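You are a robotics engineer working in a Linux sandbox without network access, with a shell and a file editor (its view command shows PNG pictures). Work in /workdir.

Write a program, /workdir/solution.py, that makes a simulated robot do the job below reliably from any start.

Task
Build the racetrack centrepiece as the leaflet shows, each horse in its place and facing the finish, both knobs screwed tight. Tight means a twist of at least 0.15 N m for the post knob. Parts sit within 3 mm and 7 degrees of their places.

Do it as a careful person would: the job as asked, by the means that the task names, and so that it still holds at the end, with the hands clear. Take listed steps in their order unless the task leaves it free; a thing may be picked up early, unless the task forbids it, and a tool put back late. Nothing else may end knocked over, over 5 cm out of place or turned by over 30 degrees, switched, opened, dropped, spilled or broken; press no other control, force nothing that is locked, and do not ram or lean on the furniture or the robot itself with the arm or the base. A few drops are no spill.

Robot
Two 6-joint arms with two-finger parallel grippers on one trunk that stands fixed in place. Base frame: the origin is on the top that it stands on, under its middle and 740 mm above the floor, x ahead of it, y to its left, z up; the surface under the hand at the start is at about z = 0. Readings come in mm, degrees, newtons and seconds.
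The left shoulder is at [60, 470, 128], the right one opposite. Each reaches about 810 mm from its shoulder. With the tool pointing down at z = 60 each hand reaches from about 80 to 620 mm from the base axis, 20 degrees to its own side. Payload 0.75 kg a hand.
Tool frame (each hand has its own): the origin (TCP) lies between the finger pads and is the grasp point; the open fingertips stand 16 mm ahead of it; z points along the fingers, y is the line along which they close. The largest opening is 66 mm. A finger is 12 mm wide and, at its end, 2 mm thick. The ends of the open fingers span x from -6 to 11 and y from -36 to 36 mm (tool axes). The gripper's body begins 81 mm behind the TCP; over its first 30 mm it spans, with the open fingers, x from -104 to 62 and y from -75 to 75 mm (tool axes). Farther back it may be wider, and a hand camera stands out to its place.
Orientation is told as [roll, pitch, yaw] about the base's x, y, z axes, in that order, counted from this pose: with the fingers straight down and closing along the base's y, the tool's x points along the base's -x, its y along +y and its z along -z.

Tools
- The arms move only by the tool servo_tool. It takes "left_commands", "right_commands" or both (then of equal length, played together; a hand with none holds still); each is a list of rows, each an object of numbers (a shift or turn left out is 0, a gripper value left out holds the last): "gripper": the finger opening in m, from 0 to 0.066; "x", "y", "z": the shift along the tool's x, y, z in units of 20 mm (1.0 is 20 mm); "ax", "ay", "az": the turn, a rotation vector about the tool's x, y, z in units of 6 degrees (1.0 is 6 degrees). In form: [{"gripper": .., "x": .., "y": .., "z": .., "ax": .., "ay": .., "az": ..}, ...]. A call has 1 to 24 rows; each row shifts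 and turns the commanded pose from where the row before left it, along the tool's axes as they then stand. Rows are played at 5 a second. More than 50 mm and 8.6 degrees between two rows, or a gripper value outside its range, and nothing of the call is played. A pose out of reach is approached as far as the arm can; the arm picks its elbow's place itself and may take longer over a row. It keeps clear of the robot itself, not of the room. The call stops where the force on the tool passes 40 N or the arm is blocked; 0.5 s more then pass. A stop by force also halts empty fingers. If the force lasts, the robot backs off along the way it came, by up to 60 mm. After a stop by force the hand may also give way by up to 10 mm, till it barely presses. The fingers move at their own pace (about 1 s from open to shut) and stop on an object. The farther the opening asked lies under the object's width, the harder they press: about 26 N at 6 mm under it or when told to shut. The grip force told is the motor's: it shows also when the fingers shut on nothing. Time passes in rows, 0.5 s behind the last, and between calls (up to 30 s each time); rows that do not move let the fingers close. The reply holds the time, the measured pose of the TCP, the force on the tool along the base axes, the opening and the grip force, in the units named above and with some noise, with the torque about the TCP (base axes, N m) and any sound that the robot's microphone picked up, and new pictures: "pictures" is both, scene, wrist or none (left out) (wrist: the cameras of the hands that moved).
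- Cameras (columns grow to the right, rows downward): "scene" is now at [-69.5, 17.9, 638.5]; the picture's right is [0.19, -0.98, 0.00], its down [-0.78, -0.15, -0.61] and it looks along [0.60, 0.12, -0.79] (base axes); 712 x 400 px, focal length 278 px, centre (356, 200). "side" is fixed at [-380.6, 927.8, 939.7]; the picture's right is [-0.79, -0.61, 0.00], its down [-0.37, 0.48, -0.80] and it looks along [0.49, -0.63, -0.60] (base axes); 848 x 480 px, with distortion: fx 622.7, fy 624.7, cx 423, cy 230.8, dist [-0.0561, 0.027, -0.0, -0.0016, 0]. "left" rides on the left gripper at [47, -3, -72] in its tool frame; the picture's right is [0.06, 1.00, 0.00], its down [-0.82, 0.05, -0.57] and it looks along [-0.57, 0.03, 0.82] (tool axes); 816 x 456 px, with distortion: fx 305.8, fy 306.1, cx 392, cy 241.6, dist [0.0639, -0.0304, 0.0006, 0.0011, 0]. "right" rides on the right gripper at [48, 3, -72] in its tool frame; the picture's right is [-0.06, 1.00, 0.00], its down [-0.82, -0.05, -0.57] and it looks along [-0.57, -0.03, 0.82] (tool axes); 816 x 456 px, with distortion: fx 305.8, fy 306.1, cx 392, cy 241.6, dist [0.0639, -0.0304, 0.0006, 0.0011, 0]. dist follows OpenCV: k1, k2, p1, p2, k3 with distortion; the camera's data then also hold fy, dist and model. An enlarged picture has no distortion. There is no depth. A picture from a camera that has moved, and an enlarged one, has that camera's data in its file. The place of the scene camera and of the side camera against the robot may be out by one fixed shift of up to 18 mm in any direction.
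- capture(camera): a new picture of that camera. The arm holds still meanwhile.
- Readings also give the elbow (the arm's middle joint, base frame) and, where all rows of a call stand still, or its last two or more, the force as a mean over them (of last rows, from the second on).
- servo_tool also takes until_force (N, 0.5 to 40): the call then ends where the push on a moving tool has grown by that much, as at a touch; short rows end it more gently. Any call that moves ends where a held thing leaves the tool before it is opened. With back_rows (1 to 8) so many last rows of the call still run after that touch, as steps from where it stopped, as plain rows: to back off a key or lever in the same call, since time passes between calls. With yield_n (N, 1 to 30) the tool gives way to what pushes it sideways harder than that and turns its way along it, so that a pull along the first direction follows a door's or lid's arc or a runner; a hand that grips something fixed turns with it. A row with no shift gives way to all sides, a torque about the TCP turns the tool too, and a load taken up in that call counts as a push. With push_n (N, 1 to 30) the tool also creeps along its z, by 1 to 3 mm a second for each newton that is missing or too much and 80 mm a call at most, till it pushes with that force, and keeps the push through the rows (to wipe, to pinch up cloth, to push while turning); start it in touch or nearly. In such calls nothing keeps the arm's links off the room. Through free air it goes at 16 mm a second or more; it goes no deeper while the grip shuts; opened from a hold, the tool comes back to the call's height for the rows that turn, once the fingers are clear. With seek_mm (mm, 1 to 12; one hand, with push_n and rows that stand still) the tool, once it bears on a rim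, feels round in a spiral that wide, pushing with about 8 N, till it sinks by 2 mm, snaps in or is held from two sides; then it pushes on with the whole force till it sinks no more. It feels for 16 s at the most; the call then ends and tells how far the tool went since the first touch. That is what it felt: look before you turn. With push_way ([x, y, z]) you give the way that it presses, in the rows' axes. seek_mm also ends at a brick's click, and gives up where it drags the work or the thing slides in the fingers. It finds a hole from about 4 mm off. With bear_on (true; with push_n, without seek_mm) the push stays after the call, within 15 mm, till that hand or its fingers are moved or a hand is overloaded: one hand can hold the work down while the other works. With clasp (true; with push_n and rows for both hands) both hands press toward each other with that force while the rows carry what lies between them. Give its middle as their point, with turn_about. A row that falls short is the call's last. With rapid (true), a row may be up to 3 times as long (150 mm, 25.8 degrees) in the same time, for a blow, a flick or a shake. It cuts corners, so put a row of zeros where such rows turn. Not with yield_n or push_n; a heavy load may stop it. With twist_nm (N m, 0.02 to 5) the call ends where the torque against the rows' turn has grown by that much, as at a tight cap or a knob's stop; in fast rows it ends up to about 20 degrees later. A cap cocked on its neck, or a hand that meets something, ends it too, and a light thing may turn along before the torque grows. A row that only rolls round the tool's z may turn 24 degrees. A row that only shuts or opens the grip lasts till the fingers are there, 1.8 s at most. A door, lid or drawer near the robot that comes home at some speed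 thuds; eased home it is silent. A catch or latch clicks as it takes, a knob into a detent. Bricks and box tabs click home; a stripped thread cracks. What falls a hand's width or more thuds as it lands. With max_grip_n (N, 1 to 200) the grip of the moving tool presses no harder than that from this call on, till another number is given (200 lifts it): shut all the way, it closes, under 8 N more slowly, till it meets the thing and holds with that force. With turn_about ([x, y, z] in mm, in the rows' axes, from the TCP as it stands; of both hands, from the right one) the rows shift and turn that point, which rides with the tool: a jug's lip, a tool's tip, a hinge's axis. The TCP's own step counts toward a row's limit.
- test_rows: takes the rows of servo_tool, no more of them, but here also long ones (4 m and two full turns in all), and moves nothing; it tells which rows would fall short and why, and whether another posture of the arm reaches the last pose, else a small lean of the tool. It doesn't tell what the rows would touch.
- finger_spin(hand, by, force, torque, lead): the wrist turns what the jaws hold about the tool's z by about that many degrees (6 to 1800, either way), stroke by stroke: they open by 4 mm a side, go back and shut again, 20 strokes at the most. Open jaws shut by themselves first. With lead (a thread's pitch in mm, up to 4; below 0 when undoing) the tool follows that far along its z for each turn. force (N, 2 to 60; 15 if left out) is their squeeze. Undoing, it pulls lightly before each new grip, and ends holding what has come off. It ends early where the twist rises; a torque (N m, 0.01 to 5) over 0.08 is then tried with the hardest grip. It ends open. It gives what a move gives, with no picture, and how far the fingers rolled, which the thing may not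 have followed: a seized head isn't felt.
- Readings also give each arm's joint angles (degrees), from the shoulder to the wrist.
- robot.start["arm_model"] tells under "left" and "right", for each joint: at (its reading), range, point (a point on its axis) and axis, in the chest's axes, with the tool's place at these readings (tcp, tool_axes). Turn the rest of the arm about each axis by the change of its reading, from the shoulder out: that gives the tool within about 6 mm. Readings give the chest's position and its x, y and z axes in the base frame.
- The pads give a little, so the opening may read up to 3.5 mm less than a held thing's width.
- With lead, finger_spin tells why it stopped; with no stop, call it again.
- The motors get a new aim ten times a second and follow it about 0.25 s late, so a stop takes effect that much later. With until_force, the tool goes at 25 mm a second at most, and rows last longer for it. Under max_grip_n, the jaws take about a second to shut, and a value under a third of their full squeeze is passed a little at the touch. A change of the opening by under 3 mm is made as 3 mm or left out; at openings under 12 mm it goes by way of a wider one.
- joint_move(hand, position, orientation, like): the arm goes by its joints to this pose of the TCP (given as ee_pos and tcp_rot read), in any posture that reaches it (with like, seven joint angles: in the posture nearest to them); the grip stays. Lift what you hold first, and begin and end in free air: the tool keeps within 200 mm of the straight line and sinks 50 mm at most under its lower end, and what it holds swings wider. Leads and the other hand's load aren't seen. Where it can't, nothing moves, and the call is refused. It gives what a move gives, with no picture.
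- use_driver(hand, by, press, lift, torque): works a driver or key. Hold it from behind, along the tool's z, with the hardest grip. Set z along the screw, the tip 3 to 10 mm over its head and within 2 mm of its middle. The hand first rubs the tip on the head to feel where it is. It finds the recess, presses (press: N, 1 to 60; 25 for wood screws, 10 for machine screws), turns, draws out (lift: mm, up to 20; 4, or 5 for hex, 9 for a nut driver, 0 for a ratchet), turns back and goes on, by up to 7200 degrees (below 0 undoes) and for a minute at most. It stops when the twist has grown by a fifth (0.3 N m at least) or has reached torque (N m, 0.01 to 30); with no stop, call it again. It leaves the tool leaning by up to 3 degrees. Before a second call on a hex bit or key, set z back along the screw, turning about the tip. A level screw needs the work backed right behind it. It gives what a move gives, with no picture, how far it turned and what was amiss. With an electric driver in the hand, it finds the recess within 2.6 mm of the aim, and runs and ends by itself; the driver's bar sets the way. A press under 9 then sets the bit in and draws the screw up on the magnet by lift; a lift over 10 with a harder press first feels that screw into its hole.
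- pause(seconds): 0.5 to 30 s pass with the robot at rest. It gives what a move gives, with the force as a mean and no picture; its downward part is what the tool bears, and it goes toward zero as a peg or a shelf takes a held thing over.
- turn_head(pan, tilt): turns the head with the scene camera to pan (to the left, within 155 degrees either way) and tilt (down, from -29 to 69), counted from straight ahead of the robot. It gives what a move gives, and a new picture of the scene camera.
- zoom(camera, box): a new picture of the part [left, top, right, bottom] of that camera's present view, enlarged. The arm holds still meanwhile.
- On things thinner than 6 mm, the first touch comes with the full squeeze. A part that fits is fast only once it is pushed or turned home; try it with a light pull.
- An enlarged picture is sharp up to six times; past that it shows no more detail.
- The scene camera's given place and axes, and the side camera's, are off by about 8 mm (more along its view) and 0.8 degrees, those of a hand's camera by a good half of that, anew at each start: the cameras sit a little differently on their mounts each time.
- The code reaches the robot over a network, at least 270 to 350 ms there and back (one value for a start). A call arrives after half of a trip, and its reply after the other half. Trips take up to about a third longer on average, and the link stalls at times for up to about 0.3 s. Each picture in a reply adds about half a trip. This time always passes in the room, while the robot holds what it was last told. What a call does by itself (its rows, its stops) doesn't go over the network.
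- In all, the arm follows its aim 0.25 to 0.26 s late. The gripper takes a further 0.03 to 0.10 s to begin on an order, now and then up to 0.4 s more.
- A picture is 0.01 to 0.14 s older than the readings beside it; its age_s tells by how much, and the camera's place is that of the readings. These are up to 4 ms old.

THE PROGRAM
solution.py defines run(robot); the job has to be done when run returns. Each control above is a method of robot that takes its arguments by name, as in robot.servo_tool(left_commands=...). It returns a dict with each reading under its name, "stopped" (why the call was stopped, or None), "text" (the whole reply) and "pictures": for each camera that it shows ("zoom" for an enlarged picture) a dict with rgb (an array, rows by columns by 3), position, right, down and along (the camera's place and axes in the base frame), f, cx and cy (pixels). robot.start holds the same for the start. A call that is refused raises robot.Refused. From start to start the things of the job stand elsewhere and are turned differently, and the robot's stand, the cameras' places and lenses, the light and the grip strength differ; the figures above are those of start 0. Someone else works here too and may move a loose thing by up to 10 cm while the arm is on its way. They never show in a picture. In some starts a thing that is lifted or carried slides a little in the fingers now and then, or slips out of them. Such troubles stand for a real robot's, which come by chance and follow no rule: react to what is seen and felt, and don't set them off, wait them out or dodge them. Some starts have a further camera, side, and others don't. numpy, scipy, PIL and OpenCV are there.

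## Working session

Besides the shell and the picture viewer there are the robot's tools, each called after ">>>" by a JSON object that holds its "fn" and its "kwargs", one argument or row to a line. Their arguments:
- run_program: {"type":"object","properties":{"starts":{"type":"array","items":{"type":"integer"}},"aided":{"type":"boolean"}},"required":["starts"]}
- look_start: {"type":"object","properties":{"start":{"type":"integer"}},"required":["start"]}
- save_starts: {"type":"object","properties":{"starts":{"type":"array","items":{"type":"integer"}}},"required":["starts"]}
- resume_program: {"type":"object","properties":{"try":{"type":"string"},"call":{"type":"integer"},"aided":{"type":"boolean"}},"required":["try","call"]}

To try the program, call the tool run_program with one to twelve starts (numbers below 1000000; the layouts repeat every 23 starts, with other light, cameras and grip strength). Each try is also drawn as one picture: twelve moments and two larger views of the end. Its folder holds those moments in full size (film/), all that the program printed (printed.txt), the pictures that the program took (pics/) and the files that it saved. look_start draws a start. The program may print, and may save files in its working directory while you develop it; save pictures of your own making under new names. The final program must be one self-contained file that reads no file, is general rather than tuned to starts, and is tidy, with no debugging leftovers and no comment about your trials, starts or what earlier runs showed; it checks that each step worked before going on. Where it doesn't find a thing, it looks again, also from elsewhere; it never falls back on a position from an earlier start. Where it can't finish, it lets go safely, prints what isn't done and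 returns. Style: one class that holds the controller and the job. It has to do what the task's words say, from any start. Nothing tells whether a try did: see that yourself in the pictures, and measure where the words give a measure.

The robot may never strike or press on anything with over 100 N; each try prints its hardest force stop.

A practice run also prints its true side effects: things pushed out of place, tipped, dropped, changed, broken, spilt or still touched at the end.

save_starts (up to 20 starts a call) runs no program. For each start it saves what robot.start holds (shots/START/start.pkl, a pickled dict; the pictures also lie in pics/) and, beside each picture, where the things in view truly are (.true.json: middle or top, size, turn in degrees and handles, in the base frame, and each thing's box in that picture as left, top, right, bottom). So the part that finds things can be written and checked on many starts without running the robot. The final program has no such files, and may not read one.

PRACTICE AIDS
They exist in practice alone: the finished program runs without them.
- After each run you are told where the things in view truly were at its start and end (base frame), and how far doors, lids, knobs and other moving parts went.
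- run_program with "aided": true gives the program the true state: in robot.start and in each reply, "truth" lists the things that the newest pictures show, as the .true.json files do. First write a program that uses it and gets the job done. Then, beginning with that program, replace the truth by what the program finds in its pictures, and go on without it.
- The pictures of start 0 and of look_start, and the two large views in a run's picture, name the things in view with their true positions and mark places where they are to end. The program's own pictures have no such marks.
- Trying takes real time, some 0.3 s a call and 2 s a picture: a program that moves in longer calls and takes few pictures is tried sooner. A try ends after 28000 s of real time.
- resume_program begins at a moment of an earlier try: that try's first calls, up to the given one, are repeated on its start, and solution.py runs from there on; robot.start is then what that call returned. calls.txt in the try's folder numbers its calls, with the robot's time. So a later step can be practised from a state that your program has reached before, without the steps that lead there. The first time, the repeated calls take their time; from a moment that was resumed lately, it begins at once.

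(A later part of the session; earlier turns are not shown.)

```bash
cd /workdir; ls runs; cat exp/e8.py
```

```text
002_start0
003_start0
004_start0
004_start3
005_start0
006_start0
006_start2
006_start5
006_start8
007_start23
007_start24
007_start25
007_start26
007_start27
007_start28
007_start29
007_start30
007_start31
007_start32
007_start33
007_start34
008_start23
008_start32
009_start0
009_start1
009_start4
010_start0
010_start4
def raw(b,h,aims,rest=0):
    return b.call('servo_tool',**{h+'_commands':b.rows_to(h,np.array(aims))+[{}]*rest})
def main(b):
    for h in HANDS: b.wake(h)
    b.find_board(); h='right'; b.calibrate(h); b.survey(); arm=b.arm[h]
    q=b.inverse(h,b.tool_frame(h,carry(b.board,(-65,-17,90))))
    b.travel(h,q,rest=1); print('A',b.ncall)
    for k in range(4): b.call('pause',seconds=0.5)
    print('B',b.ncall); a0=arm.aim.copy(); w=np.array([.4,1,.7,.5,.5,.5])
    for k in list(range(1,5))+list(range(3,-16,-1))+list(range(-14,3)): raw(b,h,[a0+w*0.25*k])
    print('C',b.ncall); c=a0-np.array([0,1.2,.3,0,0,0]); rng=np.random.default_rng(0)
    amp=np.array([.45,1.8,1.0,.4,.6,.6])
    for k in range(8):
        raw(b,h,[c+rng.normal(size=6)*amp*1.3]*2)
        raw(b,h,[c+amp*s for s in ((1,-.9,.8,-.7,.55,-.4,.25,0) if k%2 else (1,1,-.8,-.8,.6,.6,-.4,-.4,.2,0))])
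    print('D',b.ncall)
    for k in range(8):
        raw(b,h,[c+rng.normal(size=6)*amp*1.3]*2)
        raw(b,h,[a0-amp*s for s in (2.6,2.6,1.8,1.2,.7,.3,.1,0)])
    print('E',b.ncall)
    part=b.parts[0]; goal=b.place_of(STEPS[3]); plan=b.plan(part,goal)
    while not b.pick(part,plan): plan=b.plan(part,goal)
    for off in [(0,0),(2.5,0),(0,2.5),(-3,2),(0,-4),(-4,-1)]:
        target,err=b.hover(h,goal); tool=target@inv(arm.held.in_hand)
        b.glide(h,shift(*off,goal.lift+1)@tool,speed=6,rest=1); g0=(b.tool(h)-tool)[:3,3]; t=b.reading['t']; c0=arm.command.copy()
        r=b.call('servo_tool',**{h+'_commands':[{}]*2},push_n=8,seek_mm=5,push_way=(tool[:3,:3].T@(0,0,-1)).tolist())
        print('SEEK',b.ncall,off,g0,'->',(b.tool(h)-tool)[:3,3],'dt %.1f'%(b.reading['t']-t),r['stopped'],r[h+'_force'],[l for l in r['text'].split('\n') if not l.startswith(('left','right','chest','head','t:'))])
        m=b.read_joints(h); b.call('servo_tool',**{h+'_commands':[{}]*2}); print('   still',b.read_joints(h)-m,b.reading[h+'_force'])
        up=tool[:3,:3].T@(0,0,1)*.5; b.call('servo_tool',**{h+'_commands':[dict(zip('xyz',map(float,up)))]*3})
        print('   up',(b.tool(h)-tool)[:3,3],'lag vs old',b.inverse(h,shift(z=30)@c0)-b.read_joints(h))
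        b.restart_command(h,b.joints(h))
```

```bash
cd /workdir; wc -l src/*.py; cat src/00_head.py src/01_geom.py src/10_core.py
```

```text
   49 src/00_head.py
  131 src/01_geom.py
  201 src/02_shapes.py
  210 src/03_vision.py
  222 src/10_core.py
  169 src/20_calib.py
  149 src/30_plan.py
  119 src/40_find.py
  102 src/50_hold.py
  186 src/60_move.py
   35 src/70_job.py
 1573 total
"""Builds the racetrack centrepiece with two soft arms."""
from functools import cache
from types import SimpleNamespace as Record

import cv2
import numpy as np
from numpy.linalg import inv, norm
from scipy.optimize import least_squares
from scipy.spatial import ConvexHull
from scipy.spatial.transform import Rotation

HANDS = ("left", "right")
OTHER = {"left": "right", "right": "left"}
TOOL_DOWN = np.diag([-1.0, 1.0, -1.0])
TOOL_ON_WRIST = np.array([[0.0, 0.0, 1.0], [0.0, 1.0, 0.0], [-1.0, 0.0, 0.0]])
JOINTS = [0, 1, 3, 4, 5, 6]
WIDEST = 66.0
FINGERTIPS = 16.0
APPROACH = 55.0
HOVER = 12.0
STATION_COST = 4.0
# Clearances: fingers to floors and to things, palm and links to floors and to things, the arm to itself.
LEAST_ROOM = np.array([1.5, 1.5, 8.0, 8.0, 3.0])
GOOD_ROOM = np.array([4.5, 7.0, 25.0, 25.0, 14.0])

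# Board frame: origin on the top face midway between the two post sockets,
# x along the track towards the finish, y towards the infield.
BOARD_HEIGHT = 20.0
TRAY_HEIGHT = 18.0
PEG = 11.0
BOARD_X = (-310.0, 50.0)
BOARD_Y = (-108.0, 150.0)
TRACK_Y = 72.0
WORK_X = (-760.0, 570.0)
WORK_Y = (-410.0, 385.0)
HOLES = np.array([
    (-230, 126), (-150, 126), (-70, 126), (-283, 85), (-193, 85), (-148, 85), (-58, 85),
    (-177, 53), (-143, 53), (-272, 18), (-238, 18), (-82, -17), (-48, -17), (-202, -52),
    (-168, -52), (-283, -85), (-193, -85), (-148, -85), (-58, -85), (0, 85), (0, -85)], float)
HOLES = np.c_[HOLES, np.zeros(len(HOLES))]


class Trouble(Exception):
    """A step did not work out; lost names a part whose pose can no longer be trusted."""

    def __init__(self, message, lost=None):
        super().__init__(message)
        self.lost = lost


# ---------------------------------------------------------------- rigid motions (mm, degrees)

def frame(rotation=np.eye(3), origin=(0, 0, 0)):
    rotation = np.asarray(rotation, float)
    out = np.zeros(np.broadcast_shapes(rotation.shape[:-2], np.shape(origin)[:-1]) + (4, 4))
    out[..., :3, :3] = rotation
    out[..., :3, 3] = origin
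    out[..., 3, 3] = 1
    return out


def turn(axis, degrees):
    """Rotation matrices about the x (0), y (1) or z (2) axis."""
    angle = np.radians(degrees)
    i, j = (axis + 1) % 3, (axis + 2) % 3
    out = np.zeros(np.shape(angle) + (3, 3))
    out[..., axis, axis] = 1
    out[..., i, i] = out[..., j, j] = np.cos(angle)
    out[..., j, i] = np.sin(angle)
    out[..., i, j] = -np.sin(angle)
    return out


def shift(x=0.0, y=0.0, z=0.0):
    return frame(origin=(x, y, z))


def motion(step):
    """The frame for six numbers: a shift and a rotation vector."""
    step = np.asarray(step, float)
    return frame(Rotation.from_rotvec(step[..., 3:], degrees=True).as_matrix(), step[..., :3])


def amount(pose):
    """The six numbers of a frame."""
    vector = Rotation.from_matrix(pose[..., :3, :3]).as_rotvec(degrees=True)
    return np.concatenate([pose[..., :3, 3], vector], -1)


def carry(pose, points):
    return np.asarray(points, float) @ np.swapaxes(pose[..., :3, :3], -1, -2) + (
        pose[..., None, :3, 3] if pose.ndim > 2 else pose[:3, 3])


def unit(vector):
    vector = np.asarray(vector, float)
    return vector / np.maximum(norm(vector, axis=-1, keepdims=True), 1e-12)


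def angle_between(a, b):
    return np.degrees(np.arccos(np.clip(np.sum(unit(a) * unit(b), -1), -1, 1)))


def heading(vector):
    return np.degrees(np.arctan2(vector[..., 1], vector[..., 0]))


def blend(start, end, shares):
    """Frames on the straight way between two frames."""
    return start @ motion(np.outer(shares, amount(inv(start) @ end)))


# ---------------------------------------------------------------- cameras

def make_view(picture, pose):
    """A picture with its lens; pixel centres lie at whole numbers."""
    return Record(rgb=np.asarray(picture["rgb"]), pose=pose,
                  focal=np.array([picture["f"], picture.get("fy", picture["f"])], float),
                  centre=np.array([picture["cx"], picture["cy"]]) - 0.5,
                  dist=np.array(picture.get("dist", np.zeros(5)), float))


def told_pose(picture):
    u, _, vt = np.linalg.svd(np.array([picture["right"], picture["down"], picture["along"]], float).T)
    return frame(u @ vt, picture["position"])


def project(view, points, pose=None):
    pose = view.pose if pose is None else pose
    local = (np.asarray(points, float) - pose[:3, 3]) @ pose[:3, :3]
    depth = np.maximum(local[..., 2], 1e-3)
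    x, y = local[..., 0] / depth, local[..., 1] / depth
    if view.dist.any():
        k1, k2, p1, p2, k3 = view.dist
        r2 = np.minimum(x * x + y * y, 2.6)
        gain = 1 + r2 * (k1 + r2 * (k2 + r2 * k3))
        x, y = (x * gain + 2 * p1 * x * y + p2 * (r2 + 2 * x * x),
                y * gain + 2 * p2 * x * y + p1 * (r2 + 2 * y * y))
    return np.stack([x, y], -1) * view.focal + view.centre


def sight(view, pixels):
    """Unit rays through pixels, in the base frame."""
    flat = (np.asarray(pixels, float).reshape(-1, 2) - view.centre) / view.focal
    if view.dist.any():
        flat = cv2.undistortPointsIter(flat[:, None], np.eye(3), view.dist, None, None, (1, 20, 0))[:, 0]
    return unit(np.c_[flat, np.ones(len(flat))] @ view.pose[:3, :3].T)


def onto_level(view, pixels, height):
    rays = sight(view, pixels)
    reach = (height - view.pose[2, 3]) / np.minimum(rays[:, 2], -1e-3)
    return view.pose[:3, 3] + rays * reach[:, None]


def sample(image, pixels):
    """Interpolated values of an image at pixels of any shape."""
    flat = np.asarray(pixels, np.float32).reshape(-1, 2)
    count = len(flat)
    flat = np.pad(flat, ((0, -count % 256), (0, 0))).reshape(-1, 256, 2)
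    values = cv2.remap(image, flat, None, cv2.INTER_LINEAR, borderMode=cv2.BORDER_REPLICATE)
    return values.reshape((-1,) + image.shape[2:])[:count].reshape(np.shape(pixels)[:-1] + image.shape[2:])


def in_picture(view, pixels, margin=0):
    size = np.array(view.rgb.shape[1::-1])
    return np.all((pixels >= margin) & (pixels <= size - 1 - margin), -1)


def dark_spots(rgb, widest=31):
    """Centres of small dark blobs on a lighter ground."""
    value = cv2.GaussianBlur(rgb.max(2).astype(np.float32), (0, 0), 0.6)
    ground = cv2.morphologyEx(value, cv2.MORPH_CLOSE, np.ones((widest, widest), np.uint8))
    mask = (value < 0.58 * ground) & (ground > 35)
    _, _, stats, centres = cv2.connectedComponentsWithStats(mask.astype(np.uint8))
    left, top, width, height, area = stats[1:].T
    keep = ((area > 6) & (area < widest * widest) & (area > 0.45 * width * height) & (left > 0) & (top > 0)
            & (left + width < rgb.shape[1]) & (top + height < rgb.shape[0]))
    return centres[1:][keep]


class Builder:
    """Holds the controller and the job."""

    def __init__(self, robot):
        self.robot = robot
        self.reading = dict(robot.start)
        self.arm = {hand: self.describe_arm(hand) for hand in HANDS}
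        self.board = None
        self.scene_pose = None
        self.sightings = []
        self.parts = []
        self.trays = []
        self.refused = []
        self.bench = self.leaflet = None

    # ------------------------------------------------------------ talking to the robot

    def call(self, control, **arguments):
        reply = getattr(self.robot, control)(**arguments)
        self.reading.update(reply)
        if "the commanded pose is now the measured one" in reply["text"]:
            for hand in HANDS:
                if hand + "_commands" in arguments or arguments.get("hand") == hand:
                    self.arm[hand].command, self.arm[hand].aim = self.read_pose(hand), self.read_joints(hand)
        return reply

    def read_pose(self, hand):
        angles = Rotation.from_euler("xyz", self.reading[hand + "_tcp_rot"], degrees=True)
        return frame(angles.as_matrix() @ TOOL_DOWN, self.reading[hand + "_ee_pos"])

    def read_joints(self, hand):
        """The motors' angles; those worked out from the tool's pose are the finer ones."""
        told = np.array(self.reading[hand + "_joint angles"])[JOINTS]
        fine = self.inverse(hand, self.read_pose(hand))
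        return fine if np.all(np.abs(fine - told) < 1.0) else told

    def opening(self, hand):
        return self.reading[hand + "_gripper_width"]

    # ------------------------------------------------------------ kinematics

    def describe_arm(self, hand):
        start = self.robot.start
        model = start["arm_model"][hand]
        point, at = np.array(model["point"]), model["at"]
        upper = point[3] - point[1]
        ahead = np.cross(model["axis"][1], (0, 0, 1))
        arm = Record(
            side=np.sign(model["axis"][0][2]), shoulder=point[1] + start["chest position"],
            upper=norm(upper), fore=norm(point[5] - point[3]), hand=norm(point[5] - model["tcp"]),
            bend=np.degrees(np.arctan2(upper @ ahead, upper[2])) - at[1],
            limits=np.array(model["range"])[JOINTS].T,
            offsets=np.zeros(6), sag=np.zeros(3), aim=np.array(at)[JOINTS],
            lag=np.array([[-0.2, -1.6, -0.9, -0.25, -0.5, -0.4], [0.2, 0.4, 0.4, 0.25, 0.5, 0.4]]),
            told_mount=inv(self.read_pose(hand)) @ told_pose(start["pictures"][hand]),
            command=self.read_pose(hand), held=None)
        arm.mount = arm.told_mount
        return arm

    def links(self, hand, joints):
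        """Elbow, wrist and tool frame for joint angles (any leading shape)."""
        arm = self.arm[hand]
        q = np.moveaxis(np.asarray(joints, float), -1, 0)
        waist = turn(2, arm.side * q[0])
        elbow = arm.shoulder + (waist @ turn(1, q[1] + arm.bend))[..., 2] * arm.upper
        forearm = waist @ turn(1, q[1] + q[2] - 90)
        wrist = elbow + forearm[..., 0] * arm.fore
        tool = forearm @ turn(0, arm.side * q[3]) @ turn(1, q[4]) @ turn(0, arm.side * q[5]) @ TOOL_ON_WRIST
        return elbow, wrist, frame(tool, wrist + tool[..., 2] * arm.hand)

    def forward(self, hand, joints):
        return self.links(hand, joints)[2]

    def inverse(self, hand, pose):
        """Joint angles for tool frames, elbow up and wrist bent down; NaN out of reach."""
        arm = self.arm[hand]
        wrist = pose[..., :3, 3] - pose[..., :3, 2] * arm.hand - arm.shoulder
        span, waist = norm(wrist, axis=-1), heading(wrist)
        with np.errstate(invalid="ignore"):
            fold = np.arccos((span ** 2 - arm.upper ** 2 - arm.fore ** 2) / (2 * arm.upper * arm.fore))
            rise = np.arccos((span ** 2 + arm.upper ** 2 - arm.fore ** 2) / (2 * span * arm.upper))
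        shoulder = np.degrees(np.arccos(wrist[..., 2] / span) - rise) - arm.bend
        elbow = np.degrees(fold) + arm.bend
        forearm = turn(2, waist) @ turn(1, shoulder + elbow - 90)
        rest = np.swapaxes(forearm, -1, -2) @ pose[..., :3, :3] @ TOOL_ON_WRIST.T
        return np.stack([arm.side * waist, shoulder, elbow,
                         arm.side * np.degrees(np.arctan2(rest[..., 1, 0], -rest[..., 2, 0])),
                         np.degrees(np.arccos(np.clip(rest[..., 0, 0], -1, 1))),
                         arm.side * np.degrees(np.arctan2(rest[..., 0, 1], rest[..., 0, 2]))], -1)

    def joint_error(self, hand, joints, offsets=None, sag=None):
        """How far the links stand from the motors' readings: fixed offsets and sag under their weight."""
        arm = self.arm[hand]
        offsets, sag = (arm.offsets, arm.sag) if offsets is None else (offsets, sag)
        elbow, wrist, tool = self.links(hand, joints)
        out = unit((wrist - arm.shoulder) * (1, 1, 0))
        middle = (wrist + tool[..., :3, 3]) / 2
        error = np.broadcast_to(offsets, np.shape(joints)).copy()
        error[..., 1] += sag[0] * (np.sum((middle - arm.shoulder) * out, -1) - 450) / 450
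        error[..., 2] += sag[1] * (np.sum((middle - elbow) * out, -1) - 290) / 290
        error[..., 4] += sag[2] * np.sum(tool[..., :3, 2] * out, -1)
        return error

    def joints(self, hand):
        """The links' true angles."""
        motors = self.read_joints(hand)
        return motors + self.joint_error(hand, motors)

    def tool(self, hand):
        """The tool's true frame."""
        return self.forward(hand, self.joints(hand))

    # ------------------------------------------------------------ moving

    def rows_to(self, hand, aims, grip=None):
        """servo_tool rows that lead the commanded pose through these motor angles."""
        arm = self.arm[hand]
        rows = []
        for target in self.forward(hand, aims):
            whole = amount(inv(arm.command) @ target)
            pieces = int(max(norm(whole[:3]) / 49, norm(whole[3:]) / 8.5)) + 1
            for pose in blend(arm.command, target, np.arange(1, pieces + 1) / pieces):
                step = amount(inv(arm.command) @ pose) / (20, 20, 20, 6, 6, 6)
                rows.append(dict(zip(("x", "y", "z", "ax", "ay", "az"), map(float, step))))
                arm.command = pose
        arm.aim = np.array(aims[-1])
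        if grip is not None:
            rows[0]["gripper"] = float(np.clip(grip, 0, WIDEST)) / 1000
        return rows

    def restart_command(self, hand, joints):
        """Goes to these angles by a move that leaves the commanded pose exactly known."""
        arm = self.arm[hand]
        arm.aim = joints - self.joint_error(hand, joints)
        arm.command = self.forward(hand, arm.aim)
        angles = Rotation.from_matrix(arm.command[:3, :3] @ TOOL_DOWN).as_euler("xyz", degrees=True)
        return self.call("joint_move", hand=hand, position=arm.command[:3, 3].tolist(), orientation=angles.tolist(),
                         like=np.insert(arm.aim, 2, 0).tolist())

    def with_lag(self, hand, path):
        """Motor aims that make the links follow a path in spite of the joints' friction."""
        arm = self.arm[hand]
        path = np.asarray(path, float)
        wanted = path - self.joint_error(hand, path - arm.offsets)
        stands, aim, aims = self.read_joints(hand), arm.aim, []
        for angles in wanted:
            moves = np.abs(angles - stands) > 0.03
            aim = np.where(moves, angles + np.where(angles > stands, arm.lag[1], arm.lag[0]), aim)
            stands = np.where(moves, angles, stands)
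            aims.append(aim)
        return np.array(aims)

    def follow(self, hand, path, grip=None, rest=0, picture=False, **options):
        """Plays a path of true joint angles, one a row."""
        arm = self.arm[hand]
        if np.isnan(path).any():
            raise Trouble(f"the {hand} arm does not reach")
        rows = self.rows_to(hand, self.with_lag(hand, path), grip) + [{}] * rest
        while rows:
            batch, rows = rows[:24], rows[24:]
            extra = {"pictures": "wrist"} if picture and not rows else {}
            reply = self.call("servo_tool", **{hand + "_commands": batch}, **options, **extra)
            if "out of reach" in reply["text"]:
                self.refused.append((hand, arm.command))
                self.restart_command(hand, self.joints(hand))
                raise Trouble(f"the {hand} arm fell short")
            if reply["stopped"]:
                break
        return reply

    def pace(self, hand, waypoints, speed=40.0, spin=8.0):
        """Cuts a path of joint angles into rows of at most speed mm and spin degrees, easing in and out."""
        waypoints = np.asarray(waypoints, float)
        if np.isnan(waypoints).any():
            raise Trouble(f"the {hand} arm does not reach")
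        fine = np.concatenate([np.linspace(a, b, 12, endpoint=False) for a, b in zip(waypoints, waypoints[1:])]
                              + [waypoints[-1:]])
        poses = self.forward(hand, fine)
        steps = amount(inv(poses[:-1]) @ poses[1:])
        cost = np.max([norm(steps[:, :3], axis=1) / speed, norm(steps[:, 3:], axis=1) / spin,
                       np.abs(np.diff(fine, axis=0)).max(1) / (1.8 * spin)], 0)
        done = np.r_[0, np.cumsum(cost + 1e-9)]
        if done[-1] > 2:
            marks = np.r_[np.linspace(0.5, done[-1] - 0.6, int(np.ceil(done[-1] - 1.1)) + 1), done[-1] - 0.12, done[-1]]
        else:
            marks = np.linspace(0, done[-1], int(np.ceil(done[-1])) + 1)[1:]
        return np.stack([np.interp(marks, done, column) for column in fine.T], -1)

    def swing(self, hand, *waypoints, speed=40.0, spin=8.0, **options):
        """Moves by the joints through waypoints."""
        return self.follow(hand, self.pace(hand, [self.joints(hand), *waypoints], speed, spin), **options)

    def line(self, hand, start, end):
        """Joint angles along the tool's straight way between two frames."""
        step = amount(inv(start) @ end)
        count = int(max(norm(step[:3]) / 15, norm(step[3:]) / 8)) + 1
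        return self.inverse(hand, blend(start, end, np.arange(1, count + 1) / count))

    def glide(self, hand, pose, speed=12.0, spin=4.0, **options):
        """Moves the tool straight to a frame."""
        return self.swing(hand, *self.line(hand, self.tool(hand), pose), speed=speed, spin=spin, **options)

    def learn_lag(self, hand, before):
        """Notes how far each joint that was driven in free air has stayed behind its aim."""
        arm = self.arm[hand]
        now = self.read_joints(hand)
        behind, driven = arm.aim - now, arm.aim - before.aim
        for joint in np.flatnonzero(np.abs(driven) > 0.02):
            way = int(driven[joint] > 0)
            moved = (now - before.motors)[joint] * np.sign(driven[joint]) > 0.06
            if moved or (behind[joint] - arm.lag[way, joint]) * driven[joint] > 0:
                arm.lag[way, joint] += 0.7 * (behind[joint] - arm.lag[way, joint])
        arm.lag[1] = np.maximum(arm.lag[1], arm.lag[0] + 0.1)

    def posture(self, hand):
        return Record(aim=self.arm[hand].aim, motors=self.read_joints(hand))

    def grip(self, hand, width, **options):
        return self.call("servo_tool", **{hand + "_commands": [{"gripper": float(np.clip(width, 0, WIDEST)) / 1000}]},
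                         **options)
```

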